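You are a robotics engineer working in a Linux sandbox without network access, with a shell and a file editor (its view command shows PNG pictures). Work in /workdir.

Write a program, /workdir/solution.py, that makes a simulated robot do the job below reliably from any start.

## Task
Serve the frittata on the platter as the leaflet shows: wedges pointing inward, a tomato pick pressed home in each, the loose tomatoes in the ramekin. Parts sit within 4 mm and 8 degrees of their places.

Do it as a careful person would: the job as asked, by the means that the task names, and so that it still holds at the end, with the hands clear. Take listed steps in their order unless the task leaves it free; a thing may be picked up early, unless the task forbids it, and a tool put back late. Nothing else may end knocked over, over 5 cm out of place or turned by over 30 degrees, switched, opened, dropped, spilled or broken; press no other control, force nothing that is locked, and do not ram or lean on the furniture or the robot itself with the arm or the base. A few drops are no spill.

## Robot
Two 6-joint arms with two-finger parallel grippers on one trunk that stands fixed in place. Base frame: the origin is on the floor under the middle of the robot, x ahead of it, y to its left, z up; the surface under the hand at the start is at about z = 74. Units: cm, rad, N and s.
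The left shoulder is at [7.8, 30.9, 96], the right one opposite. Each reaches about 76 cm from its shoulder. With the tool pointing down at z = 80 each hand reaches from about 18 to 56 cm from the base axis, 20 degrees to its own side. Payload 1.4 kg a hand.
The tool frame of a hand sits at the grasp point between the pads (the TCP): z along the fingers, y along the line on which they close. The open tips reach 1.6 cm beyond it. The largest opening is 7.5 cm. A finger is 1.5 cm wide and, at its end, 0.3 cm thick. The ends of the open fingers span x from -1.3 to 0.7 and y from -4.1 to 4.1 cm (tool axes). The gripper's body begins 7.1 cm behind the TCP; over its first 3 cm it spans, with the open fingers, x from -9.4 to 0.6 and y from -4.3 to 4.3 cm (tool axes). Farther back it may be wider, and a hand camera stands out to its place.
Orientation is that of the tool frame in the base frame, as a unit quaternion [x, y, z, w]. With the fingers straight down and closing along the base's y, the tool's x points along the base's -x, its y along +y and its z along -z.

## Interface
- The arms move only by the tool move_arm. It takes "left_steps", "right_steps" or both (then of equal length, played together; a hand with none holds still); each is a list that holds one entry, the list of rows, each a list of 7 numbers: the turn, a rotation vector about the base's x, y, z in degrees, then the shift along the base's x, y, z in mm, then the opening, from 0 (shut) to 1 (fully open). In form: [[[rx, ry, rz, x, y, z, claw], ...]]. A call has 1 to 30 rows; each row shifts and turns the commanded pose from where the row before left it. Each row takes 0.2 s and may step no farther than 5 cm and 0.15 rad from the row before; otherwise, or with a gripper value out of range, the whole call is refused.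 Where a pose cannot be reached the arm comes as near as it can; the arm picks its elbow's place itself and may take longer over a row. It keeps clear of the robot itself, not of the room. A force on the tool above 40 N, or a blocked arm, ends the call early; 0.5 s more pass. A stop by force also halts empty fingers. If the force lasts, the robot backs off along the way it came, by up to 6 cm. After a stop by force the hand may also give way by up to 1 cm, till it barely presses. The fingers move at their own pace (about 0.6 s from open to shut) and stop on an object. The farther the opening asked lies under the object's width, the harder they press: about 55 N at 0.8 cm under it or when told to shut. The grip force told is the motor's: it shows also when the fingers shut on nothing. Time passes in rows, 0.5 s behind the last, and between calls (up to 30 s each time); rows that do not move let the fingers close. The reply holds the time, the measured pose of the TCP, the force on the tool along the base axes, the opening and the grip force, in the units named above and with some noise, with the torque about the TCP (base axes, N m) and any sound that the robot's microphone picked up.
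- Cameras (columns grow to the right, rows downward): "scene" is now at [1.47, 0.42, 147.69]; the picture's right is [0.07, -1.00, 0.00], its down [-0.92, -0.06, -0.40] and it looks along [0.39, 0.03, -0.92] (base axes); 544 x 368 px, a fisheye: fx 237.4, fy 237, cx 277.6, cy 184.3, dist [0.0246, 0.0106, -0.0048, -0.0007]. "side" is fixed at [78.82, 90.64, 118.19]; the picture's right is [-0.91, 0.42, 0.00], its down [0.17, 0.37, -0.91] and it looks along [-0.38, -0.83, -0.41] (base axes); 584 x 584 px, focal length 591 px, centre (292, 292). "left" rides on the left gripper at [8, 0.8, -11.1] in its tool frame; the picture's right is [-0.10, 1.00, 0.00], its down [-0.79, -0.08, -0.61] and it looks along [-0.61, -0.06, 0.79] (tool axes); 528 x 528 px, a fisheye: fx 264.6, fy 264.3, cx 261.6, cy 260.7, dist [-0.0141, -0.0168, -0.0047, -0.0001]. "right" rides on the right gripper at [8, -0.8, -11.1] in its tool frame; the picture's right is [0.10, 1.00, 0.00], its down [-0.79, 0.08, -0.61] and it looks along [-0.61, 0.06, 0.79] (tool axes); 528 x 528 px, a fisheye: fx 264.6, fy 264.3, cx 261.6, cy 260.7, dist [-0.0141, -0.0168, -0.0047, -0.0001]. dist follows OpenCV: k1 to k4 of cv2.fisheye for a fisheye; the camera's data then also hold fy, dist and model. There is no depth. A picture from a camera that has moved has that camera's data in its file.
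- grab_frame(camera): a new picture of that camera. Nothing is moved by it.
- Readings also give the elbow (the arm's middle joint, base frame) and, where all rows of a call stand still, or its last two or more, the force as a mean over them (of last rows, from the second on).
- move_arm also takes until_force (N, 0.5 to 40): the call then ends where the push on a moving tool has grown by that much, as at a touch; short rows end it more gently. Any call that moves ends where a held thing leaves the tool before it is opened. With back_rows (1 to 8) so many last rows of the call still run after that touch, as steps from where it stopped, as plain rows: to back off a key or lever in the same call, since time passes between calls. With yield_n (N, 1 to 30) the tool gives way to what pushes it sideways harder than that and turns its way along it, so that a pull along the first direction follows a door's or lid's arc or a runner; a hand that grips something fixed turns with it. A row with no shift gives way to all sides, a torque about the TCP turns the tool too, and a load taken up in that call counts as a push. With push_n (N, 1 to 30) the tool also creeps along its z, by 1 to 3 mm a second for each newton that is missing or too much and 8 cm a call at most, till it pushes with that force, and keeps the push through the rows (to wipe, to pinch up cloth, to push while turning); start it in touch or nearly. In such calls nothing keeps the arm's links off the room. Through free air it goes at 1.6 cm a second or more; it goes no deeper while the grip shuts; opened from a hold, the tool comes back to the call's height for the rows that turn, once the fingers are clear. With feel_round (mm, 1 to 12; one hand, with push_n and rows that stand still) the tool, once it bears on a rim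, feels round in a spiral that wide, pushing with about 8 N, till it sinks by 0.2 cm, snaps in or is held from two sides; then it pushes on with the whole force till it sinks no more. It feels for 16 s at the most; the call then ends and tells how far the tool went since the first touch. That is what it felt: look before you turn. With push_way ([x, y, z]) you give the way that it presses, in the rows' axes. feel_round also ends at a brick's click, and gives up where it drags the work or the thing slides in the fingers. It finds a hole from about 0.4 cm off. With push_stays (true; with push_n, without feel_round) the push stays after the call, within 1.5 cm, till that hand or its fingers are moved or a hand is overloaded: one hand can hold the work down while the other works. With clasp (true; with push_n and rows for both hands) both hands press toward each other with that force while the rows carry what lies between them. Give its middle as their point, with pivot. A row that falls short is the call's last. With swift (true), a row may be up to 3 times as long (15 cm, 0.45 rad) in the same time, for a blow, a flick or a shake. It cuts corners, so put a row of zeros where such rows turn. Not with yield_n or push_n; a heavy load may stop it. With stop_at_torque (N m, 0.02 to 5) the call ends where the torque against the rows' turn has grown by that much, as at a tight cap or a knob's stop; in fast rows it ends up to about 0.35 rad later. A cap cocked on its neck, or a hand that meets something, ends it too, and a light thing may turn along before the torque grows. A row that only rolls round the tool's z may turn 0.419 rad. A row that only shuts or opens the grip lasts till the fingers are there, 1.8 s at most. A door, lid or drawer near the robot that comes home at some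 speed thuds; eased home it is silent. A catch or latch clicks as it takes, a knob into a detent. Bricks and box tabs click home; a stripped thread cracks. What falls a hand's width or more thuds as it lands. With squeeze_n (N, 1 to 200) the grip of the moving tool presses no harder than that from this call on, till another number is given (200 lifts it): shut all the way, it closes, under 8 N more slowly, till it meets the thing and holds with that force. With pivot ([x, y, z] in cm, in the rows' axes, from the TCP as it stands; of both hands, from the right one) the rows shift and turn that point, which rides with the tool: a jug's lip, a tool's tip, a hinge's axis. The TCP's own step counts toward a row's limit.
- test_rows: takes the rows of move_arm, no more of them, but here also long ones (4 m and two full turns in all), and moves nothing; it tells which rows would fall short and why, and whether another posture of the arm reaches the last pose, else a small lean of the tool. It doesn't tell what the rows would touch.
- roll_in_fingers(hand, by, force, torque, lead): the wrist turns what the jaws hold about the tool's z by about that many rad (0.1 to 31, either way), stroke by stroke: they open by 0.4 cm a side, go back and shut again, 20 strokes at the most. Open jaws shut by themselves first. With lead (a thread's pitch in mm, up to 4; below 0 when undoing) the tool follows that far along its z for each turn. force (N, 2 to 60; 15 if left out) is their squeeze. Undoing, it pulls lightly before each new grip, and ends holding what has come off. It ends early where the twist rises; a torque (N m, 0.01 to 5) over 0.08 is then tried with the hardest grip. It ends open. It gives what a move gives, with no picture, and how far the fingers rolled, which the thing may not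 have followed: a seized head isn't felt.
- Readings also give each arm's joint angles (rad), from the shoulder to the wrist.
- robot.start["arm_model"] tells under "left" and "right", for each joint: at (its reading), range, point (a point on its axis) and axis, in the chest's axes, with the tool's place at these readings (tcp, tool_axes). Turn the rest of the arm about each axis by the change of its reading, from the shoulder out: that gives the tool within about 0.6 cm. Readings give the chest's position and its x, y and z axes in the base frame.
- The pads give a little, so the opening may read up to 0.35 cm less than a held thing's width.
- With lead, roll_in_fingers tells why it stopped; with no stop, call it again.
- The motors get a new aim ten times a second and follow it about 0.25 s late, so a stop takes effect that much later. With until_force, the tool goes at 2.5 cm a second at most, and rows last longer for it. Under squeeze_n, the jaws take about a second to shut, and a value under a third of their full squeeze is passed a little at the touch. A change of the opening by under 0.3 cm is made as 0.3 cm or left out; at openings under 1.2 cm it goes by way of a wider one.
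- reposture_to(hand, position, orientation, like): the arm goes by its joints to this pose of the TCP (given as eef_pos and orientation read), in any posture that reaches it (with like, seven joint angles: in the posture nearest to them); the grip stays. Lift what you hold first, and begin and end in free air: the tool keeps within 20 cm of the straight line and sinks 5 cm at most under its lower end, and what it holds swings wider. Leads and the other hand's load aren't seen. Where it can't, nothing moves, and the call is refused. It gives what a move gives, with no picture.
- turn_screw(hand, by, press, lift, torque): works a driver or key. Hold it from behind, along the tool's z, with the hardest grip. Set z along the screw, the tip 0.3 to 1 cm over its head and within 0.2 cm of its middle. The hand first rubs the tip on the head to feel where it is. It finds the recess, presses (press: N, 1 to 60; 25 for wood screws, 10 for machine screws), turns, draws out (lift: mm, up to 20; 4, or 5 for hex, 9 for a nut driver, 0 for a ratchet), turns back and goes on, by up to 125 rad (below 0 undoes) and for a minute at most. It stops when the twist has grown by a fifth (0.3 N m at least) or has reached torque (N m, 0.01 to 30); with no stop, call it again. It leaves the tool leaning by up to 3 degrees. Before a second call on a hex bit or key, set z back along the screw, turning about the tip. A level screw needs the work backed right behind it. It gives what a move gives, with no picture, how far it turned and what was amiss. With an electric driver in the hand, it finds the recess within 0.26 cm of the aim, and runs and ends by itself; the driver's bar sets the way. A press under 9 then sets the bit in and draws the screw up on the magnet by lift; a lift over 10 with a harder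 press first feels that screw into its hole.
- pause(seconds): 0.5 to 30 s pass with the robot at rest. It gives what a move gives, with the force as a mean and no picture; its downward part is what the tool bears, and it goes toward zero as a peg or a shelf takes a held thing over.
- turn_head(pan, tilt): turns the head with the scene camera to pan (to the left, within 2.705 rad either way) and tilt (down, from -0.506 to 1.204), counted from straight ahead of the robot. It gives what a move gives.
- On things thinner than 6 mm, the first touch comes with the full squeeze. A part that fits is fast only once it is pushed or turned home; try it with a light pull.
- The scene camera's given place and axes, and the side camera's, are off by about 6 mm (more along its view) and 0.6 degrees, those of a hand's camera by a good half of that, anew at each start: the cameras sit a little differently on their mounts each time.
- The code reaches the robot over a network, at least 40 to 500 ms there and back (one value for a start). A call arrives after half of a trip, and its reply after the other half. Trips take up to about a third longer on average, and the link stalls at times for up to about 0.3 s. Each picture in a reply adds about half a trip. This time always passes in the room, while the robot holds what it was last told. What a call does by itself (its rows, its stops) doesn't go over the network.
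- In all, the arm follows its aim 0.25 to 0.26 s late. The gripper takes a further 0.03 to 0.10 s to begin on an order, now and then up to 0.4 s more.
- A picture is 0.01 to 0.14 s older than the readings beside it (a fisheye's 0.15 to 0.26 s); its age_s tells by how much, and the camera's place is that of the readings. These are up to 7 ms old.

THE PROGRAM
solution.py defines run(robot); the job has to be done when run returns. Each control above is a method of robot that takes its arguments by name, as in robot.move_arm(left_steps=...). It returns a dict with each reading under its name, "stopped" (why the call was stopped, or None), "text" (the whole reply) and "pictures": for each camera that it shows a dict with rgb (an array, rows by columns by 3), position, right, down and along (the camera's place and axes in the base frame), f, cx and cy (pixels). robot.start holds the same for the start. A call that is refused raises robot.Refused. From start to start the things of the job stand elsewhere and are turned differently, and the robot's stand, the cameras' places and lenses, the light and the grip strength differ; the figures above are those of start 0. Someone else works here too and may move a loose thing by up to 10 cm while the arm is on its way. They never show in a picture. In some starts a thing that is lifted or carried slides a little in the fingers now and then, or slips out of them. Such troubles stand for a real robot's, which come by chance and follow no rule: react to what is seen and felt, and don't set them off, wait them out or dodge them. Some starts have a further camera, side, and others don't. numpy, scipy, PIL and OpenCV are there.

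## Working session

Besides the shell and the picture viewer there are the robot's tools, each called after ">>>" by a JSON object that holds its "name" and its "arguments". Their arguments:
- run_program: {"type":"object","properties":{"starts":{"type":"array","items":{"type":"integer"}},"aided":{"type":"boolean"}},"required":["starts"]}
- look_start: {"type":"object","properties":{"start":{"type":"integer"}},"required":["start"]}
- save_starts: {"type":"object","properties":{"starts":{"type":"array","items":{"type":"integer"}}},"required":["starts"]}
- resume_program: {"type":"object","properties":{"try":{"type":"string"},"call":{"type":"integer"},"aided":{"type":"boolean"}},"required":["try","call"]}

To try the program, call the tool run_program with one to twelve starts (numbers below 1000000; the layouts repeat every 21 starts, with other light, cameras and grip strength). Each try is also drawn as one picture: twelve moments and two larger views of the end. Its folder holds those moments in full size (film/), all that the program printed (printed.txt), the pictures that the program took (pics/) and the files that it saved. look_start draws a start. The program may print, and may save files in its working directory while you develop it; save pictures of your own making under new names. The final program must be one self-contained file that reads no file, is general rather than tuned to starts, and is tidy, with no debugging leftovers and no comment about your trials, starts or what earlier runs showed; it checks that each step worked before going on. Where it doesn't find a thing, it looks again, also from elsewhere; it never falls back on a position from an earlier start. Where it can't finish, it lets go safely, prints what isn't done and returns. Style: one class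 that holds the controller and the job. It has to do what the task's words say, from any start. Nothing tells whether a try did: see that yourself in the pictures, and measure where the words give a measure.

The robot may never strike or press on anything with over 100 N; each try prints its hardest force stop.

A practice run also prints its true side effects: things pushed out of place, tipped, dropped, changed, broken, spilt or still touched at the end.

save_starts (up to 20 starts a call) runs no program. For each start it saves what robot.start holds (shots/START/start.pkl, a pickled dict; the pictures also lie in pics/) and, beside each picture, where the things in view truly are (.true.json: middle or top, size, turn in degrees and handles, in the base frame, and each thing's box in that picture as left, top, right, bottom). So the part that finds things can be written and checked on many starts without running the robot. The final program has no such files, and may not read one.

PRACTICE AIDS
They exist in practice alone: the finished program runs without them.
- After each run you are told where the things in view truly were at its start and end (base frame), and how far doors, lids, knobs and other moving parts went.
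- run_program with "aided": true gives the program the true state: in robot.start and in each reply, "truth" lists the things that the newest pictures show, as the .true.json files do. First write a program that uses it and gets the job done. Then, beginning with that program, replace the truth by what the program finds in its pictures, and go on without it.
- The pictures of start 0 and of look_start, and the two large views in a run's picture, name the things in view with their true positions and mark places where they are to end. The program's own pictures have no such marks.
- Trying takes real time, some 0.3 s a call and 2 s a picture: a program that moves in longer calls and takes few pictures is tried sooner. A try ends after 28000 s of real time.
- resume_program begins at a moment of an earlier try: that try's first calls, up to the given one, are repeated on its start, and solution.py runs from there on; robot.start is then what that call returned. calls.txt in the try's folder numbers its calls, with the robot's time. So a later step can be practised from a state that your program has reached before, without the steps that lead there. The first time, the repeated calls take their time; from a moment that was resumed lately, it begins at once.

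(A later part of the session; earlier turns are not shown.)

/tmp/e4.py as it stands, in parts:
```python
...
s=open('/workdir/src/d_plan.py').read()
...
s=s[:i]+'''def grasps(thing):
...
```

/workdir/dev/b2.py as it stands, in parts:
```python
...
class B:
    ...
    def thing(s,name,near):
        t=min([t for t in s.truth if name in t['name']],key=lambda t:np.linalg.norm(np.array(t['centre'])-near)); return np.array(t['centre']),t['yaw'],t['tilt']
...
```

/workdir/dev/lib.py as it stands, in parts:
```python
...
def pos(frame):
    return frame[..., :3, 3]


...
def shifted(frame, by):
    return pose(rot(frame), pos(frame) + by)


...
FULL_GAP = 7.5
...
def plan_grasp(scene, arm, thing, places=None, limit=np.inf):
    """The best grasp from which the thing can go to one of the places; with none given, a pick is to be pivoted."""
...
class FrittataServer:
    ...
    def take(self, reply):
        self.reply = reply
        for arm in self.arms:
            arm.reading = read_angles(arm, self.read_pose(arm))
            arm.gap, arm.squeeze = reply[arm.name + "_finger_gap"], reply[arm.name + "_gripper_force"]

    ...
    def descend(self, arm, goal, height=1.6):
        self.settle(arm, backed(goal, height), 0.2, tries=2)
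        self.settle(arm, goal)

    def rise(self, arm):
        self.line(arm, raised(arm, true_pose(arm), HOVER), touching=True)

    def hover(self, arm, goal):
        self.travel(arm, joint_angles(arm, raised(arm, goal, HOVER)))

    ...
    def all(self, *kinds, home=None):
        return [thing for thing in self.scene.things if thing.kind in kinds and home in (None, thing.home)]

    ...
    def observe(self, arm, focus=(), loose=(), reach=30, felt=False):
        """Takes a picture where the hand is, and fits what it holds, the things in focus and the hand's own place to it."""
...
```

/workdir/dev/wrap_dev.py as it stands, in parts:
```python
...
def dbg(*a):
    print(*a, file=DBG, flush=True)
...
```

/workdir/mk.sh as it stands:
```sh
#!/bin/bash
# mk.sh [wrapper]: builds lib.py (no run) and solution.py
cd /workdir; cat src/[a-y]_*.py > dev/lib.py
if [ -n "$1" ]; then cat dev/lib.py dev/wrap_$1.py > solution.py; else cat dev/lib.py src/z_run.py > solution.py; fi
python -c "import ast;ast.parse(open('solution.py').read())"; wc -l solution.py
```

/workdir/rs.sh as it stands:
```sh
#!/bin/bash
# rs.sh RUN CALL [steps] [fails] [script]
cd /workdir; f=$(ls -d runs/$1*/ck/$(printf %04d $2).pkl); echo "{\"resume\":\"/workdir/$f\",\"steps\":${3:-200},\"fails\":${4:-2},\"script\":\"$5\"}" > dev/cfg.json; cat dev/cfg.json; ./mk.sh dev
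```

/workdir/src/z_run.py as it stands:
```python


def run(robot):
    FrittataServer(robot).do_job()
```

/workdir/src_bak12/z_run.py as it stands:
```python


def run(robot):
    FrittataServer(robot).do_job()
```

```bash
cd /workdir; grep "Error\|PRINT" runs/059_start39/dbg.txt | cut -c1-260; for m in A B; do echo $m; grep "RES $m" runs/059_start39/dbg.txt | sort -k5,5n | awk '{printf "%.2f>%.2f %.2f/%4.1f x%+.2f t%s|", $4,$5,$6,$7,$6-$7/70-$5,$8; if (NR%5==0) print ""}'; done
```

```text
A
3.17>2.10 2.11/ 2.8 x-0.03 t1.0|3.26>2.10 2.11/ 2.2 x-0.02 t1.0|3.36>2.11 2.21/ 9.4 x-0.03 t1.0|3.39>2.11 2.11/ 2.2 x-0.03 t1.0|3.10>2.12 2.14/ 1.8 x-0.01 t1.0|
3.33>2.12 2.14/ 0.9 x+0.01 t1.0|3.55>2.12 2.18/ 1.1 x+0.04 t5.6|3.14>2.13 2.18/ 0.5 x+0.04 t5.6|3.17>2.14 2.18/ 0.0 x+0.04 t5.6|3.30>2.14 2.11/ 2.1 x-0.06 t1.0|
3.42>2.14 2.14/ 1.4 x-0.02 t1.0|3.26>2.15 2.18/ 0.6 x+0.02 t5.6|3.46>2.15 2.18/ 1.0 x+0.02 t1.2|2.98>2.16 2.18/ 0.1 x+0.02 t1.0|3.30>2.16 2.21/ 0.0 x+0.05 t1.0|
3.36>2.16 2.18/ 0.4 x+0.01 t5.7|3.04>2.17 2.18/ 0.2 x+0.01 t1.0|3.10>2.17 2.18/ 0.0 x+0.01 t5.6|3.42>2.17 2.14/ 0.6 x-0.04 t1.0|3.07>2.18 2.27/ 5.3 x+0.01 t1.0|
3.33>2.18 2.14/ 1.2 x-0.06 t1.1|3.42>2.18 2.21/ 0.2 x+0.03 t1.0|3.49>2.18 2.18/ 0.0 x+0.00 t1.0|3.58>2.18 2.18/ 0.0 x+0.00 t1.0|3.62>2.18 2.21/ 0.1 x+0.03 t1.0|
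3.30>2.19 2.18/ 0.2 x-0.01 t1.0|3.39>2.19 2.18/ 0.1 x-0.01 t1.0|3.46>2.19 2.24/ 5.4 x-0.03 t1.1|3.49>2.19 2.21/ 0.0 x+0.02 t1.1|3.58>2.19 2.18/ 0.0 x-0.01 t1.0|
2.98>2.20 2.18/ 0.0 x-0.02 t1.1|3.17>2.20 2.18/ 0.4 x-0.03 t1.0|3.26>2.20 2.18/ 0.6 x-0.03 t1.0|3.30>2.20 2.18/ 0.4 x-0.03 t1.0|3.52>2.21 2.21/ 0.0 x+0.00 t1.0|
3.26>2.22 2.24/ 0.0 x+0.02 t0.8|3.30>2.22 2.18/ 0.1 x-0.04 t1.0|3.39>2.22 2.18/ 0.1 x-0.04 t1.0|3.46>2.22 2.24/ 0.0 x+0.02 t1.0|3.49>2.22 2.18/ 0.3 x-0.04 t1.0|
3.10>2.23 2.27/ 4.6 x-0.03 t1.0|3.10>2.23 2.18/ 0.3 x-0.05 t1.0|3.10>2.23 2.21/ 0.1 x-0.02 t1.0|3.26>2.23 2.24/ 0.1 x+0.01 t1.1|3.49>2.23 2.27/ 5.2 x-0.03 t1.0|
3.58>2.23 2.18/ 0.2 x-0.05 t1.0|2.98>2.24 2.18/ 0.0 x-0.06 t0.8|3.23>2.24 2.30/ 3.9 x+0.00 t1.0|3.42>2.24 2.21/ 0.1 x-0.03 t1.0|3.49>2.24 2.18/ 0.1 x-0.06 t1.0|
3.49>2.24 2.21/ 0.1 x-0.03 t1.0|3.10>2.25 2.30/ 0.1 x+0.05 t0.8|3.14>2.25 2.30/ 4.0 x-0.01 t1.0|3.20>2.25 2.30/ 0.1 x+0.05 t1.1|3.36>2.25 2.24/ 0.0 x-0.01 t1.0|
3.55>2.25 2.27/ 0.1 x+0.02 t1.0|2.98>2.26 2.30/ 0.0 x+0.04 t1.0|3.07>2.26 2.27/ 0.1 x+0.01 t1.1|3.20>2.26 2.30/ 0.1 x+0.04 t1.2|3.36>2.26 2.27/ 0.1 x+0.01 t1.0|
3.55>2.26 2.24/ 0.1 x-0.02 t1.0|3.01>2.27 2.30/ 0.2 x+0.03 t0.8|3.42>2.27 2.30/ 4.0 x-0.03 t1.1|3.17>2.28 2.27/ 0.1 x-0.01 t1.0|3.39>2.28 2.30/ 0.0 x+0.02 t1.0|
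3.49>2.29 2.30/ 0.0 x+0.01 t1.0|3.49>2.29 2.30/ 0.1 x+0.01 t1.0|3.10>2.30 2.30/ 0.1 x-0.00 t0.8|3.10>2.30 2.30/ 0.0 x+0.00 t1.2|3.30>2.30 2.30/ 0.0 x+0.00 t1.0|
3.49>2.30 2.30/ 0.1 x-0.00 t1.0|3.52>2.30 2.30/ 0.0 x+0.00 t1.0|3.39>2.32 2.30/ 0.0 x-0.02 t0.8|3.10>2.33 2.30/ 0.0 x-0.03 t1.0|3.20>2.33 2.30/ 0.1 x-0.03 t0.8|
3.39>2.33 2.30/ 0.1 x-0.03 t0.8|3.49>2.33 2.30/ 0.0 x-0.03 t1.0|3.55>2.33 2.30/ 0.0 x-0.03 t1.7|3.14>2.34 2.34/ 0.0 x+0.00 t0.9|3.20>2.34 2.30/ 0.0 x-0.04 t1.1|
3.36>2.34 2.34/ 0.1 x-0.00 t1.0|3.46>2.34 2.37/ 0.1 x+0.03 t1.0|3.17>2.35 2.37/ 0.2 x+0.02 t1.0|3.20>2.35 2.24/ 7.7 x-0.22 t1.2|3.26>2.35 2.37/ 0.0 x+0.02 t1.0|
3.30>2.35 2.40/ 0.1 x+0.05 t0.8|3.33>2.35 2.30/ 0.0 x-0.05 t1.0|3.46>2.35 2.34/ 0.1 x-0.01 t1.0|3.58>2.35 2.37/ 0.2 x+0.02 t1.1|3.04>2.36 2.34/ 0.1 x-0.02 t1.0|
3.14>2.36 2.34/ 0.0 x-0.02 t0.8|3.20>2.37 2.40/ 0.1 x+0.03 t0.8|3.20>2.37 2.40/ 0.1 x+0.03 t1.1|3.36>2.37 2.34/ 0.1 x-0.03 t1.1|3.33>2.37 2.34/ 0.1 x-0.03 t1.0|
3.52>2.38 2.43/ 0.1 x+0.05 t1.1|3.46>2.38 2.37/ 0.1 x-0.01 t1.0|3.10>2.39 2.40/ 0.1 x+0.01 t1.0|3.36>2.39 2.37/ 0.1 x-0.02 t1.0|3.33>2.39 2.43/ 0.1 x+0.04 t1.0|
3.42>2.39 2.43/ 0.1 x+0.04 t1.0|3.14>2.40 2.43/ 0.3 x+0.03 t5.7|3.20>2.40 2.40/ 0.0 x+0.00 t0.8|3.33>2.40 2.43/ 0.1 x+0.03 t5.6|3.10>2.41 2.40/ 0.1 x-0.01 t1.0|
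3.10>2.41 2.40/ 0.1 x-0.01 t1.1|3.20>2.41 2.40/ 0.1 x-0.01 t1.1|3.26>2.41 2.46/ 0.0 x+0.05 t0.8|3.49>2.41 2.40/ 0.1 x-0.01 t1.0|3.10>2.42 2.40/ 0.1 x-0.02 t1.0|
B
3.55>2.10 2.11/ 2.2 x-0.02 t1.6|3.07>2.11 2.11/ 2.3 x-0.03 t1.6|3.17>2.11 1.98/ 7.7 x-0.24 t1.9|3.26>2.11 2.11/ 2.2 x-0.03 t1.7|3.33>2.11 2.14/ 1.5 x+0.01 t6.2|
3.39>2.11 2.11/ 1.9 x-0.03 t1.6|3.42>2.11 2.14/ 1.4 x+0.01 t6.2|3.55>2.11 1.98/ 7.9 x-0.24 t1.8|3.04>2.12 2.14/ 1.1 x+0.00 t6.2|3.20>2.12 2.11/ 1.8 x-0.04 t1.6|
3.49>2.12 2.14/ 1.5 x-0.00 t1.6|3.49>2.12 2.14/ 1.5 x-0.00 t1.6|3.52>2.12 2.14/ 1.4 x+0.00 t1.4|3.52>2.12 2.14/ 1.4 x+0.00 t1.6|3.04>2.13 2.18/ 0.3 x+0.05 t6.3|
3.04>2.13 2.14/ 0.9 x-0.00 t6.2|3.14>2.13 2.14/ 0.2 x+0.01 t6.2|3.20>2.13 2.11/ 1.9 x-0.05 t1.7|3.23>2.13 2.14/ 1.0 x-0.00 t1.6|3.26>2.13 2.18/ 0.8 x+0.04 t6.2|
3.04>2.14 2.18/ 1.2 x+0.02 t1.5|3.14>2.14 2.18/ 0.6 x+0.03 t6.2|3.20>2.14 2.11/ 1.5 x-0.05 t1.6|3.46>2.14 2.18/ 0.4 x+0.03 t6.3|3.01>2.15 2.21/ 0.1 x+0.06 t1.6|
3.33>2.15 2.14/ 0.6 x-0.02 t1.6|3.58>2.15 2.18/ 0.0 x+0.03 t6.2|3.01>2.16 2.14/ 1.3 x-0.04 t1.4|3.55>2.16 2.18/ 0.7 x+0.01 t1.6|3.01>2.17 2.21/ 0.0 x+0.04 t1.6|
3.49>2.17 2.18/ 0.6 x+0.00 t1.6|3.07>2.18 2.18/ 0.0 x+0.00 t1.4|3.20>2.18 2.21/ 0.0 x+0.03 t1.4|3.33>2.18 2.24/ 0.2 x+0.06 t1.6|3.17>2.19 2.18/ 0.4 x-0.02 t1.6|
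3.36>2.19 2.18/ 0.5 x-0.02 t1.6|3.46>2.19 2.18/ 1.5 x-0.03 t1.6|3.26>2.20 2.18/ 0.5 x-0.03 t1.6|3.26>2.20 2.18/ 0.3 x-0.02 t1.7|3.14>2.21 2.24/ 0.0 x+0.03 t1.7|
3.26>2.21 2.18/ 0.3 x-0.03 t1.6|3.42>2.21 2.24/ 0.1 x+0.03 t1.7|3.10>2.22 2.21/ 0.1 x-0.01 t1.6|3.14>2.22 2.24/ 0.0 x+0.02 t1.6|3.04>2.22 2.24/ 0.1 x+0.02 t1.6|
3.07>2.23 2.27/ 0.0 x+0.04 t1.6|3.17>2.23 2.27/ 0.1 x+0.04 t1.6|3.14>2.23 2.24/ 0.0 x+0.01 t1.6|3.14>2.23 2.24/ 0.0 x+0.01 t1.6|3.14>2.24 2.24/ 0.1 x-0.00 t1.6|
3.33>2.24 2.24/ 0.1 x-0.00 t1.6|3.46>2.24 2.24/ 0.0 x+0.00 t1.7|3.14>2.25 2.24/ 0.1 x-0.01 t1.6|3.46>2.25 2.27/ 0.0 x+0.02 t1.6|3.58>2.25 2.21/ 0.0 x-0.04 t1.6|
3.10>2.26 2.30/ 0.0 x+0.04 t1.7|3.07>2.26 2.27/ 0.0 x+0.01 t1.6|3.14>2.26 2.24/ 0.0 x-0.02 t1.6|3.30>2.26 2.30/ 0.1 x+0.04 t1.6|3.14>2.27 2.24/ 0.1 x-0.03 t1.8|
3.17>2.27 2.27/ 0.0 x+0.00 t1.4|3.26>2.27 2.27/ 0.1 x-0.00 t1.4|3.26>2.27 2.27/ 0.1 x-0.00 t1.6|3.14>2.28 2.24/ 0.0 x-0.04 t1.4|3.20>2.28 2.30/ 0.0 x+0.02 t1.6|
3.23>2.28 2.34/ 0.1 x+0.06 t1.4|3.20>2.28 2.30/ 0.1 x+0.02 t1.6|3.36>2.28 2.24/ 0.1 x-0.04 t1.6|3.10>2.29 2.30/ 0.1 x+0.01 t1.7|3.42>2.29 2.34/ 0.2 x+0.05 t1.7|
3.07>2.30 2.27/ 0.1 x-0.03 t1.4|3.17>2.30 2.27/ 0.0 x-0.03 t1.6|3.23>2.30 2.34/ 0.0 x+0.04 t1.6|3.23>2.30 2.34/ 0.1 x+0.04 t1.4|3.26>2.30 2.34/ 0.1 x+0.04 t1.6|
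3.36>2.30 2.27/ 0.0 x-0.03 t1.6|3.55>2.30 2.34/ 0.1 x+0.04 t1.6|3.42>2.31 2.30/ 0.2 x-0.01 t1.6|3.52>2.31 2.34/ 0.1 x+0.03 t1.6|3.23>2.32 2.34/ 0.0 x+0.02 t1.4|
3.23>2.32 2.34/ 0.1 x+0.02 t1.4|3.36>2.32 2.37/ 0.1 x+0.05 t1.6|3.10>2.33 2.30/ 0.1 x-0.03 t1.6|3.23>2.33 2.34/ 0.1 x+0.01 t1.6|3.62>2.33 2.30/ 0.0 x-0.03 t1.6|
3.20>2.34 2.30/ 0.2 x-0.04 t1.6|3.07>2.35 2.37/ 0.1 x+0.02 t1.6|3.55>2.35 2.34/ 0.1 x-0.01 t1.8|3.07>2.36 2.37/ 0.1 x+0.01 t1.7|3.17>2.36 2.37/ 0.1 x+0.01 t1.6|
3.26>2.36 2.34/ 0.1 x-0.02 t1.5|3.52>2.36 2.34/ 0.0 x-0.02 t1.6|3.46>2.37 2.34/ 0.0 x-0.03 t1.7|3.42>2.37 2.34/ 0.0 x-0.03 t1.6|3.46>2.37 2.37/ 0.1 x-0.00 t1.6|
3.23>2.38 2.43/ 0.0 x+0.05 t1.6|3.26>2.38 2.37/ 0.0 x-0.01 t1.6|3.17>2.39 2.37/ 0.1 x-0.02 t1.6|3.46>2.39 2.37/ 0.1 x-0.02 t1.6|3.10>2.40 2.40/ 0.0 x+0.00 t1.6|
3.23>2.40 2.43/ 0.1 x+0.03 t1.6|3.23>2.40 2.43/ 0.2 x+0.03 t1.6|3.39>2.40 2.40/ 0.0 x+0.00 t2.0|3.01>2.41 2.40/ 0.1 x-0.01 t1.6|3.04>2.41 2.43/ 0.2 x+0.02 t2.0|
3.04>2.41 2.43/ 0.0 x+0.02 t1.6|3.23>2.41 2.43/ 0.0 x+0.02 t1.6|3.52>2.41 2.43/ 0.1 x+0.02 t1.6|3.58>2.41 2.37/ 0.0 x-0.04 t1.6|3.26>2.42 2.46/ 0.0 x+0.04 t1.6|
```

```bash
cd /workdir; grep "RES A" runs/059_start39/dbg.txt | head -24 | awk '{printf "%s %.2f>%.2f %.2f/%4.1f x%+.2f t%s\n", $3,$4,$5,$6,$7,$6-$7/70-$5,$8}'; grep TEXT runs/059_start39/dbg.txt | head -5;  grep -c TEXT runs/059_start39/dbg.txt
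```

```text
3.31 3.33>2.40 2.43/ 0.1 x+0.03 t5.6
3.09 3.14>2.40 2.43/ 0.3 x+0.03 t5.7
3.19 3.23>2.24 2.30/ 3.9 x+0.00 t1.0
3.5 3.49>2.23 2.27/ 5.2 x-0.03 t1.0
3.33 3.36>2.11 2.21/ 9.4 x-0.03 t1.0
3.45 3.42>2.27 2.30/ 4.0 x-0.03 t1.1
3.2 3.20>2.35 2.24/ 7.7 x-0.22 t1.2
3.18 3.14>2.25 2.30/ 4.0 x-0.01 t1.0
3.08 3.10>2.23 2.27/ 4.6 x-0.03 t1.0
3.12 3.07>2.18 2.27/ 5.3 x+0.01 t1.0
3.45 3.46>2.19 2.24/ 5.4 x-0.03 t1.1
3.29 3.26>2.41 2.46/ 0.0 x+0.05 t0.8
3.58 3.55>2.33 2.30/ 0.0 x-0.03 t1.7
3.32 3.30>2.19 2.18/ 0.2 x-0.01 t1.0
3.1 3.10>2.41 2.40/ 0.1 x-0.01 t1.1
3.31 3.30>2.14 2.11/ 2.1 x-0.06 t1.0
3.37 3.33>2.35 2.30/ 0.0 x-0.05 t1.0
3.37 3.33>2.39 2.43/ 0.1 x+0.04 t1.0
3.02 3.01>2.27 2.30/ 0.2 x+0.03 t0.8
3.28 3.33>2.12 2.14/ 0.9 x+0.01 t1.0
3.38 3.33>2.37 2.34/ 0.1 x-0.03 t1.0
3.36 3.33>2.18 2.14/ 1.2 x-0.06 t1.1
3.5 3.55>2.26 2.24/ 0.1 x-0.02 t1.0
3.31 3.36>2.34 2.34/ 0.1 x-0.00 t1.0
   TEXT 208 stopped in row 1 (right hand): the held thing left the tool; the commanded pose is now the measured one
1
```

```bash
cd /workdir; for r in 052 053 054 055 056 058; do echo $r; awk '{if (NR>1) printf "%s:%.1f%s ", $1, $2-p, ($4=="grab_frame"?"g":""); p=$2}' runs/${r}_start39/calls.txt | tr ' ' '\n' | tail -n +192 | head -42 | tr '\n' ' '; echo; done; grep "fingers" runs/055_start39/dbg.txt runs/058_start39/dbg.txt; grep -n "fingers 2.37\|fingers 2.12" runs/057_start39/dbg.txt;  awk '{if (NR>1) printf "%s:%.1f%s ", $1, $2-p, ($4=="grab_frame"?"g":""); p=$2}' runs/057_start39/calls.txt | tr ' ' '\n' | tail -n +136 | tr '\n' ' '
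```

```text
052
193:6.2 194:0.1g 195:2.9 196:2.6 197:2.6 198:0.1g 199:1.8 200:0.1g 
053
193:6.3 194:0.1g 195:2.9 196:2.7 197:2.7 198:2.6 199:2.6 200:0.1g 201:0.2g 202:1.2 203:1.3 204:0.1g 205:1.1 206:1.0 207:1.1 208:0.1g 209:1.0 210:1.0 211:1.2 212:0.1g 213:1.1 214:0.8 215:1.0 216:0.2g 217:1.0 218:1.6 219:0.1g 220:1.1 221:1.6 222:0.0g 223:1.1 224:1.6 225:0.1g 226:1.1 227:1.0 228:0.2g 229:1.1 230:1.0 231:0.1g 232:1.1 233:1.0 234:0.1g 
054
193:6.2 194:0.1g 195:2.8 196:2.6 197:2.7 198:2.6 199:0.1g 200:0.2g 201:1.2 202:0.1g 203:0.2g 204:1.1 205:1.0 206:0.1g 207:0.2g 208:1.0 209:1.0 210:0.1g 211:0.2g 212:1.1 213:1.1 214:0.1g 215:0.1g 216:1.2 217:1.0 218:0.3g 219:0.1g 220:1.0 221:1.7 222:0.2g 223:0.1g 224:1.2 
055
193:6.5 194:0.2g 195:2.8 196:2.6 197:2.6 198:0.2g 199:1.6 200:0.2g 201:1.2 202:2.6 
056
193:6.2 194:0.2g 195:2.8 196:2.7 197:2.6 198:1.0 199:0.1g 200:1.6 201:0.8 202:0.1g 203:0.2g 204:1.0 205:0.8 206:0.1g 207:0.1g 208:0.9 209:0.8 210:0.1g 211:0.2g 212:0.9 213:0.8 214:0.1g 215:0.1g 216:0.9 217:0.8 218:0.1g 219:0.2g 220:0.8 221:0.8 222:0.3g 223:0.3g 224:0.8 225:0.9 226:0.1g 227:0.1g 228:0.9 229:0.8 230:0.1g 231:0.4g 232:1.4 233:0.8 234:0.2g 
058
193:6.3 194:0.1g 195:3.1 196:2.6 197:2.7 198:5.6 199:0.1g 200:1.0 201:2.7 202:0.0g 203:2.7 204:2.7 205:2.6 206:1.4 207:0.1g 208:1.0 209:2.7 210:0.1g 211:2.7 212:2.6 213:1.0 214:0.1g 215:0.9 216:2.6 217:0.2g 218:2.7 219:1.9 220:0.1g 221:1.1 222:2.7 223:0.1g 224:2.7 225:0.8 226:1.0 227:0.8 228:0.8 229:1.0 230:1.1 231:0.8 232:1.0 233:1.1 234:1.0 
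runs/055_start39/dbg.txt:[199 494s]   fingers 2.32 (2.34, 0.0)
runs/055_start39/dbg.txt:[201 495s]   fingers 3.90 (3.94, 0.0)
runs/058_start39/dbg.txt:[198 498s]   fingers 2.32 (2.34, 1.3)
runs/058_start39/dbg.txt:[200 499s]   fingers 3.90 (3.94, 0.1)
runs/058_start39/dbg.txt:[206 511s]   fingers 2.32 (2.21, 6.6)
runs/058_start39/dbg.txt:[208 512s]   fingers 3.90 (3.9, 0.1)
runs/058_start39/dbg.txt:[213 521s]   fingers 2.32 (2.34, 2.2)
runs/058_start39/dbg.txt:[215 522s]   fingers 3.90 (3.94, 0.0)
runs/058_start39/dbg.txt:[219 529s]   fingers 2.32 (2.34, 0.0)
runs/058_start39/dbg.txt:[221 531s]   fingers 3.90 (3.94, 0.1)
9:[145 364s]   fingers 2.37 (1.82, 25.1)
26:[164 389s]   fingers 2.37 (2.37, 1.3)
41:[179 400s]   fingers 2.12 (2.18, 10.0)
58:[197 422s]   fingers 2.37 (2.37, 0.6)
74:[212 433s]   fingers 2.12 (2.11, 0.0)
86:[233 481s]   fingers 2.37 (2.4, 0.0)
101:[248 492s]   fingers 2.12 (2.18, 4.9)
137:6.6 138:0.0g 139:3.0 140:2.6 141:1.0 142:1.0 143:0.1g 144:0.9 145:0.8 146:0.1g 147:1.3 148:1.0 149:0.1g 150:1.0 151:1.0 152:0.1g 153:1.1 154:2.6 155:5.1 156:0.1g 157:3.0 158:2.6 159:2.7 160:0.8 161:0.8 162:0.1g 163:1.1 164:1.0 165:0.0g 166:1.2 167:1.0 168:0.1g 169:1.0 170:1.3 171:0.2g 172:1.0 173:1.0 174:0.1g 175:1.1 176:1.1 177:0.1g 178:1.0 179:1.2 180:0.1g 181:1.1 182:1.1 183:0.0g 184:1.1 185:1.1 186:0.1g 187:1.0 188:2.7 189:3.0 190:0.1g 191:2.9 192:2.7 193:0.8 194:1.3 195:0.0g 196:1.1 197:1.0 198:0.1g 199:1.1 200:0.8 201:0.1g 202:1.1 203:1.2 204:0.1g 205:1.0 206:1.0 207:0.1g 208:1.3 209:1.0 210:0.1g 211:1.1 212:1.1 213:0.1g 214:1.1 215:2.6 216:7.2 217:3.4 218:0.1g 219:7.0 220:3.0 221:0.2g 222:5.7 223:0.1g 224:3.1 225:2.6 226:2.6 227:2.6 228:2.8 229:0.8 230:1.0 231:0.1g 232:1.1 233:1.0 234:0.1g 235:1.1 236:1.0 237:0.1g 238:1.0 239:1.0 240:0.2g 241:1.0 242:1.3 243:0.1g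 244:1.0 245:1.0 246:0.1g 247:1.1 248:1.0 249:0.1g 250:1.1 251:1.2 252:0.1g 253:1.1 254:1.0 255:0.1g 256:1.1 257:3.0 
```

```bash
cd /workdir; cat > dev/s52.py <<'EOF'
arm = s.right
def raw(rows):
    c = s.robot.clock; s.take(s.robot.move_arm(right_steps=[rows], squeeze_n=200)); arm.claw = rows[-1][6]; return s.robot.clock - c
def row(gap, dz=0.0): return [0, 0, 0, 0, 0, dz, gap / FULL_GAP]
rng = np.random.default_rng(2)
for t in s.all('tomato') + s.all('pick'):
    g = plan_grasp(s.scene, arm, t)
    if not g or g.width > 2.4 or g.cost > 5: continue
    try:
        arm.claw = g.gap / FULL_GAP; s.hover(arm, g.tool); p = g.thing.pose; s.observe(arm, [g.thing], [g.thing]); s.descend(arm, shifted(g.tool, pos(g.thing.pose) - pos(p)))
    except RuntimeError as e:
        dbg('ERR', e); continue
    dbg('NEW', t.kind, pos(t.pose))
    for i in range(45):
        a = round(rng.uniform(3.0, min(g.gap, 3.9)), 2); b = round(rng.uniform(2.19, 2.42), 2); raw([row(a)]); g0 = arm.gap
        dt = raw([row(b)])
        dbg('RES', t.kind, a, g0, b, arm.gap, arm.squeeze, '%.1f' % dt)
        if arm.gap < 2.33 and arm.squeeze < 0.4 or arm.gap < 2.1: break
    raw([row(g.gap)]); s.rise(arm)
EOF
./rs.sh 051_start39 136 1 1 /workdir/dev/s52.py
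```

```text
{"resume":"/workdir/runs/051_start39/ck/0136.pkl","steps":1,"fails":1,"script":"/workdir/dev/s52.py"}
2482 solution.py
```

>>> {"name": "resume_program", "arguments": {"try": "051_start39", "call": 136, "aided": true}}

```text
start 39: the program ran to its end; ended at 742 s after 217 calls; force stops 0; side effects: fp tomato0 broken; fp tomato1 broken; fp tomato2 broken; fp tomato3 broken; fp pick1 broken; fp pick2 broken; picture: runs/060_start39/film.png
truly, at the start (base frame, cm): serving platter middle [56.5, 1.0, 74.8], turned -90.0 degrees; salad ramekin middle [68.8, -23.0, 75.7], turned -91.0 degrees; salad tomato middle [36.9, -35.8, 75.2], turned -111.0 degrees; salad tomato middle [29.2, -19.8, 75.2], turned 104.0 degrees; salad tomato middle [76.4, -23.9, 75.2], turned 176.0 degrees; salad tomato middle [34.7, -14.5, 75.2], turned 100.0 degrees; frittata wedge middle [44.9, 40.5, 76.5], turned -99.0 degrees; frittata wedge middle [34.8, 18.4, 75.3], turned 12.0 degrees; frittata wedge middle [42.5, 28.7, 76.5], turned -41.0 degrees; frittata wedge middle [60.4, 45.8, 75.3], turned -153.0 degrees; frittata wedge middle [54.9, 30.9, 76.5], turned 91.0 degrees; frittata wedge middle [60.4, 22.0, 76.5], turned 180.0 degrees; tomato pick middle [55.1, -38.1, 75.2], turned -97.0 degrees; tomato pick middle [64.7, -35.3, 75.2], turned -121.0 degrees; tomato pick middle [48.2, -43.4, 75.2], turned 14.0 degrees; tomato pick middle [35.7, -1.2, 75.2], turned 166.0 degrees
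truly, at the end (base frame, cm): serving platter middle [42.6, 0.6, 74.8], turned -91.0 degrees; salad ramekin middle [42.6, 0.5, 76.5], turned -36.0 degrees; salad tomato middle [37.1, -35.8, 75.0], turned -111.0 degrees; salad tomato middle [29.3, -19.7, 75.0], turned 104.0 degrees; salad tomato middle [76.4, -24.0, 75.0], turned 176.0 degrees; salad tomato middle [39.3, -41.8, 75.0], turned 10.0 degrees; frittata wedge middle [44.9, 40.5, 76.5], turned -99.0 degrees; frittata wedge middle [34.8, 18.4, 75.3], turned 12.0 degrees; frittata wedge middle [42.5, 28.7, 76.5], turned -41.0 degrees; frittata wedge middle [60.4, 45.8, 75.3], turned -153.0 degrees; frittata wedge middle [54.9, 30.9, 76.5], turned 91.0 degrees; frittata wedge middle [60.4, 22.0, 76.5], turned 180.0 degrees; tomato pick middle [55.1, -38.1, 75.1], turned -102.0 degrees; tomato pick middle [64.6, -35.2, 75.1], turned -142.0 degrees; tomato pick middle [48.1, -43.3, 75.1], turned 33.0 degrees; tomato pick middle [35.3, -21.9, 75.1], turned 44.0 degrees
calls 353 [0, 0, 0] 0 real 259
```

```bash
cd /workdir; cat > dev/gs.py <<'EOF'
import sys,collections
L=[l.split() for l in open('/workdir/runs/%s/dbg.txt'%sys.argv[1]) if l.startswith(('RES','NEW'))]
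G=[]
for l in L:
    if l[0]=='NEW': G.append([])
    else: G[-1].append([l[1]]+list(map(float,l[2:])))
B=collections.defaultdict(list)
for g in G:
    if not g: continue
    print(g[0][0],len(g),' | '.join('%.2f>%.2f %.2f/%.1f t%.1f'%tuple(r[2:]) for r in g[-3:]))
    for r in g: B[round(r[3]/0.02)*0.02].append(r)
for b in sorted(B): print('%.2f'%b,' '.join('%.0f%s'%(r[5],'' if r[6]<1.35 else '(%.1f)'%r[6]) for r in B[b]))
EOF
python dev/gs.py 060_start39
```

```text
tomato 34 3.55>2.22 2.18/9.3 t1.1 | 2.98>2.38 2.40/1.2 t1.2 | 3.10>2.29 2.30/0.1 t1.9
tomato 3 3.39>2.33 2.34/1.8 t1.0 | 3.42>2.41 2.43/0.3 t5.6 | 3.62>2.32 2.30/0.0 t1.7
tomato 2 3.52>2.31 2.34/0.0 t1.7 | 3.84>2.24 2.24/0.2 t1.0
tomato 1 3.65>2.32 2.30/0.1 t1.7
pick 7 3.14>2.20 2.21/9.4 t1.0 | 3.90>2.29 2.21/9.8 t1.3 | 3.33>2.20 2.21/0.1 t1.2
pick 2 3.23>2.27 2.24/8.9 t1.2 | 3.14>2.19 2.24/0.1 t1.3
pick 10 3.36>2.34 2.24/7.6 t1.2 | 3.84>2.39 2.43/0.0 t5.6 | 3.74>2.20 2.08/4.5 t1.2
pick 5 3.62>2.28 2.21/9.5 t1.3 | 3.42>2.38 2.40/0.0 t1.4 | 3.71>2.32 2.30/0.0 t1.0
pick 7 3.62>2.23 2.21/11.4 t1.1 | 3.52>2.26 2.21/9.4 t1.2 | 3.14>2.19 2.21/0.0 t1.2
2.20 4 4 9 10 9 0 0 4 6 0
2.22 9 9
2.24 9 6 9 3 0 3 5 5 11(1.5) 11
2.26 8 4 9 10 4 9
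2.28 8 8 8 2 0(1.9) 10 9 10 9
2.30 8
2.32 2 2 2 2 0(1.7) 0(1.7) 0(1.7) 2 0 2 9
2.34 1(5.6) 7 2 8
2.36 1 1 6 1 1 1(5.6) 1(5.7)
2.38 0(5.6) 1 7 0(1.4)
2.40 0(5.6) 1 0 0 0(5.6) 1 0(5.6)
```

```bash
cd /workdir; ls; cat dev/cfg.json; cat mk.sh; cat rs.sh; wc -l src/*.py
```

```text
dev
lg.sh
mk.sh
mon.sh
mon.txt
ov.py
pics
rs.sh
runs
sh.py
shots
solution.py
src
src_bak1
src_bak10
src_bak11
src_bak12
src_bak2
src_bak3
src_bak4
src_bak5
src_bak6
src_bak7
src_bak8
src_bak9
start0
sub.py
tk.sh
tl.py
v
{"resume":"/workdir/runs/051_start39/ck/0136.pkl","steps":1,"fails":1,"script":"/workdir/dev/s52.py"}
#!/bin/bash
# mk.sh [wrapper]: builds lib.py (no run) and solution.py
cd /workdir; cat src/[a-y]_*.py > dev/lib.py
if [ -n "$1" ]; then cat dev/lib.py dev/wrap_$1.py > solution.py; else cat dev/lib.py src/z_run.py > solution.py; fi
python -c "import ast;ast.parse(open('solution.py').read())"; wc -l solution.py
#!/bin/bash
# rs.sh RUN CALL [steps] [fails] [script]
cd /workdir; f=$(ls -d runs/$1*/ck/$(printf %04d $2).pkl); echo "{\"resume\":\"/workdir/$f\",\"steps\":${3:-200},\"fails\":${4:-2},\"script\":\"$5\"}" > dev/cfg.json; cat dev/cfg.json; ./mk.sh dev
   420 src/a_geometry.py
   267 src/b_views.py
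   291 src/b_wfind.py
    90 src/c_room.py
   445 src/d_plan.py
   216 src/e_motion.py
   164 src/f_look.py
   231 src/g_handle.py
   213 src/h_job.py
     4 src/z_run.py
  2341 total
```

```bash
cd /workdir; cat src/e_motion.py
```

```text
# ---------------------------------------------------------------- the controller and the job

HOME = {"left": pose(DOWNWARD, [28, 37, 97]), "right": pose(DOWNWARD, [28, -33, 97])}
# Postures of the survey: the TCP's place, then yaw, bank and tilt in degrees.
SURVEY = {
    "right": [(33, -33, 100, 15, -10, 35), (40, -9, 90, 15, 40, 45), (44, 2, 89, -25, -5, 40), (33, -22, 88, -40, 0, 0),
              (57, -27, 89, 0, -10, 30), (59, -31, 89, 5, -5, 20), (55, -11, 88, 75, 10, 40), (33, 1, 89, 70, -10, 15),
              (48, -33, 91, 70, -10, -25), (48, -22, 87, 110, 0, -20), (33, -34, 88, 50, -10, -15)],
    "left": [(37, 46, 92, 10, 5, 10), (42, 8, 88, 0, -15, 45), (42, 9, 89, 65, 0, -20), (38, 18, 87, 40, 0, -25),
             (57, 20, 90, -20, -35, 30), (54, 40, 98, 0, -5, 25), (49, 42, 93, -25, -20, 30), (30, 46, 92, 0, -30, 35),
             (41, 22, 89, -75, 40, 45), (54, 40, 90, -80, 15, -25), (48, -1, 95, -90, 20, 10)],
}
ORDER = ("ramekin", "tomato", "wedge", "pick")
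PATIENCE = 14
MOST_STEPS = 120
GENTLY, SNUGLY, FIRMLY, NO_LIMIT = 3, 14, 21, 200
# An order to close farther than this counts as one to shut, with the full squeeze.
LEAST_GAP = 0.17


def survey_postures(arm, shift):
    """The postures of the survey, shifted by a vector; one that is out of reach is drawn nearer."""
    for row in SURVEY[arm.name]:
        places = row[:3] + shift - np.outer(range(8), polar(heading(row[:3] - arm.base)))
        q = joint_angles(arm, pose(tool_rotation(*deg(row[3:])), places))
        yield q[np.argmax(joint_room(arm, q) > 0)]


class FrittataServer:
    """Drives both arms and does the job. A step that goes wrong raises RuntimeError and is tried anew."""

    def __init__(self, robot):
        self.robot, self.reply = robot, robot.start
        self.left, self.right = self.arms = [read_arm(robot.start, hand) for hand in HANDS]
        for arm in self.arms:
            arm.command = read_angles(arm, self.read_pose(arm))
            arm.seat = inverse(self.read_pose(arm)) @ camera_pose(robot.start["pictures"][arm.name])
            arm.rival = arm_spheres(self.other(arm), joint_angles(self.other(arm), HOME[self.other(arm).name]))
            arm.midlines = [0.0]
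            arm.way, arm.claw, arm.load, arm.held, arm.grip = np.zeros(6), 1.0, None, None, 0.0
            arm.lag, arm.lag_doubt = np.r_[LAG_MEAN.ravel(), np.zeros(6)], np.diag(np.r_[LAG_SPREAD ** 2, np.diag(OFFSET_DOUBT)])
        self.take(robot.start)
        self.scene = Record(things=[], field=distance_field(unknown_heights()), lane=None)
        self.platter, self.lost = None, []
        self.troubled, self.checked, self.failures, self.searches = False, False, Counter(), Counter()

    # ------------------------------------------------------------ readings and commands

    def read_pose(self, arm):
        return pose(Rotation.from_quat(self.reply[arm.name + "_orientation"]).as_matrix(), self.reply[arm.name + "_eef_pos"])

    def take(self, reply):
        self.reply = reply
        for arm in self.arms:
            arm.reading = read_angles(arm, self.read_pose(arm))
            arm.gap, arm.squeeze = reply[arm.name + "_finger_gap"], reply[arm.name + "_gripper_force"]

    def other(self, arm):
        return self.right if arm is self.left else self.left

    def send(self, arms, commands, **options):
        """Plays a list of commanded joint angles for each arm; tells whether all of it ran."""
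        paths = [np.clip([arm.command, *path], np.maximum(arm.low, [-9, -9, 0.05, -9, -9, -9]) + 0.005,
                         arm.high - 0.005) for arm, path in zip(arms, commands)]
        coarse, times = [tool_pose(arm, path) for arm, path in zip(arms, paths)], [0]
        for i in range(len(paths[0]) - 1):
            twists = np.array([twist_to(poses[i], poses[i + 1]) for poses in coarse])
            count = int(max(norm(twists[:, :3]).max() / 0.125, norm(twists[:, 3:]).max() / 4)) + 1
            times += list(i + np.arange(1, count + 1) / count)
        paths = [np.stack([np.interp(times, np.arange(len(path)), joint) for joint in path.T], -1) for path in paths]
        for first in range(0, len(times) - 1, 30):
            rows = {}
            for arm, path in zip(arms, paths):
                poses = tool_pose(arm, np.vstack([arm.command, path[first + 1:first + 31]]))
                rows[arm.name + "_steps"] = [[np.r_[np.degrees(step[:3]), 10 * step[3:], arm.claw].tolist()
                                              for step in map(twist_to, poses, poses[1:])]]
            self.take(self.robot.move_arm(**rows, **options))
            short = re.search(r"out of reach.*?row (\d+)", self.reply["text"])
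            for arm, path in zip(arms, paths):
                arm.command = path[first:first + 31][int(short[1]) if short else -1]
                arm.lag_doubt[24:, 24:] += 25 * OFFSET_DOUBT * bool(short)
            if self.reply["stopped"]:
                self.take_stop()
            if self.reply["stopped"] or short:
                return False
        return True

    def take_stop(self):
        """After a stop the robot counts its rows from where the hands are."""
        for arm in self.arms:
            arm.command, arm.lag[24:] = arm.reading, 0
            arm.lag_doubt[24:], arm.lag_doubt[:, 24:] = 0, 0
            arm.lag_doubt[24:, 24:] = OFFSET_DOUBT
            if arm.load and "(%s hand): the held thing left" % arm.name in self.reply["stopped"]:
                self.lose_load(arm)

    def follow(self, arms, paths, touching=False, **options):
        """Leads the arms through true joint angles, with commands that allow for their flaws and their friction.

        At the end the joints are eased, or else the next jolt would make them slip on.
        """
        commands, ways = [], []
        for arm, path in zip(arms, paths):
            at, way, steps = true_angles(arm), np.zeros(6), []
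            for goal in path:
                moving = (np.abs(goal - at) > 0.002) | (way * (goal - at) > 0)
                way, at = np.where(moving, np.sign(goal - at), way), np.where(moving, goal, at)
                reading, flank = at, np.where(way, way, arm.way)
                for _ in range(2):
                    reading = reading + at - true_angles(arm, reading, flank)
                steps.append(command_for(arm, reading, np.where(way, way, REST_DRIVE * flank)))
            commands.append(steps + steps[-1:] * 3 + [command_for(arm, reading, REST_DRIVE * flank)])
            ways.append(way)
        arrived = self.send(arms, commands, **options)
        for arm, way, steps in zip(arms, ways, commands):
            arm.way = np.where(way, way, arm.way)
            if arrived and not touching and way.any():
                self.learn_lag(arm, steps[-2], way)
        if not arrived:
            raise RuntimeError(self.reply["stopped"] or "a pose was out of reach")

    @staticmethod
    def learn_lag(arm, command, way):
        """A Kalman step on how far the joints that moved trail their command."""
        terms = lag_terms(arm, arm.reading, way)[way != 0]
        surprise = (command - arm.reading)[way != 0] * 1e3 - terms @ arm.lag
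        arm.lag_doubt[24:, 24:] += np.diag([0.02] * 3 + [0.3] * 3)
        spread = terms @ arm.lag_doubt @ terms.T + 6 * np.eye(len(terms))
        if surprise @ np.linalg.solve(spread, surprise) > 60:
            # The hand may have met something; if large steps keep ending so, the commanded pose is not what it was taken for.
            arm.lag_doubt[24:, 24:] += 4 * OFFSET_DOUBT * way.all()
            return
        gain = arm.lag_doubt @ terms.T @ np.linalg.inv(spread)
        arm.lag += gain @ surprise
        arm.lag_doubt -= gain @ terms @ arm.lag_doubt

    def fingers(self, arm, gap, squeeze=NO_LIMIT):
        arm.claw = min(gap / FULL_GAP, 1.0)
        for _ in range(1 if gap else 2):
            self.send([arm], [[arm.command]], squeeze_n=squeeze)

    def close_on(self, arm, width):
        """Closes the fingers by position until they press lightly; tells whether they did so near this width.

        A mere limit on the squeeze can be passed at the touch, by enough to dent food.
        """
        margin, aim = 0.2 + 0.2 * width, width - 0.03
        while True:
            # The fingers go by whole millimetres, and by three more if that leaves them short of the order.
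            self.fingers(arm, max(arm.gap - round(arm.gap - aim, 1) + 0.02, LEAST_GAP))
            aim = min(aim, arm.gap) - max(0.04 * width, 0.09)
            if arm.squeeze > 1.1 or aim < width - margin:
                return arm.squeeze > 1.1 and abs(arm.gap - width) < margin
            # Their least step would squash a tomato, so they take a new run for the next millimetre.
            self.fingers(arm, arm.gap + 0.5)

    def relax(self, arms):
        """Takes the push out of arms that were sent farther than they got."""
        self.send(arms, [[command_for(arm, arm.reading, REST_DRIVE * arm.way)] * 2 for arm in arms])

    # ------------------------------------------------------------ moves

    def swing(self, arm, *stations):
        """Goes through postures by the joints. What a picture told of the hand's own place holds only nearby."""
        if np.abs(stations[-1] - arm.reading).max() > 0.4:
            arm.slack = np.zeros(6)
        path, pace = [true_angles(arm)], 0.06 if arm.load else 0.09
        for station in stations:
            start = path[-1]
            path += [start + t * (station - start) for t in eased(int(4 + np.abs(station - start).max() / pace))]
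        self.follow([arm], [path[1:]])

    def line(self, arm, goal, pace=1.2, **options):
        """Leads the tool straight to a pose."""
        start = true_pose(arm)
        twist = twist_to(start, goal)
        count = int(max(6, 2 + norm(twist[3:]) / pace, 2 + norm(twist[:3]) / 0.06))
        self.follow([arm], [joint_angles(arm, np.array([nudged(start, t * twist) for t in eased(count)]))], **options)

    def settle(self, arm, goal, tolerance=0.12, point=PAD, tries=4, **options):
        """Brings a point of the tool to where it is in this pose, with less heed to its height."""
        for _ in range(tries):
            q = true_angles(arm)
            lack = norm((apply(goal, point) - apply(tool_pose(arm, q), point)) * [1, 1, 0.5])
            step = trim(arm, q, goal, point)
            if lack < tolerance or not step.any():
                return
            if lack > 0.6:
                self.line(arm, goal, **options)
            else:
                self.follow([arm], [q + np.outer(eased(6), step)], **options)

    def descend(self, arm, goal, height=1.6):
        self.settle(arm, backed(goal, height), 0.2, tries=2)
        self.settle(arm, goal)

    def rise(self, arm):
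        self.line(arm, raised(arm, true_pose(arm), HOVER), touching=True)

    def hover(self, arm, goal):
        self.travel(arm, joint_angles(arm, raised(arm, goal, HOVER)))

    def travel(self, arm, goal, meeting=False):
        """Goes to a posture by a way that keeps clear of everything; the other arm makes way."""
        start, other = true_angles(arm), self.other(arm)
        stations = plan_way(self.scene, arm, start, goal, arm.gap if arm.load else arm.claw * FULL_GAP)
        between = apart(arm_spheres(arm, postures(start, stations)), arm_spheres(other, true_angles(other)))
        if not meeting and (between.min() < min(7, between[0] - 0.5) or between[-1] < 10):
            self.park(other)
        self.swing(arm, *stations)

    def park(self, arm):
        if norm(pos(true_pose(arm)) - pos(HOME[arm.name])) > 3:
            self.travel(arm, joint_angles(arm, HOME[arm.name]), meeting=True)
```

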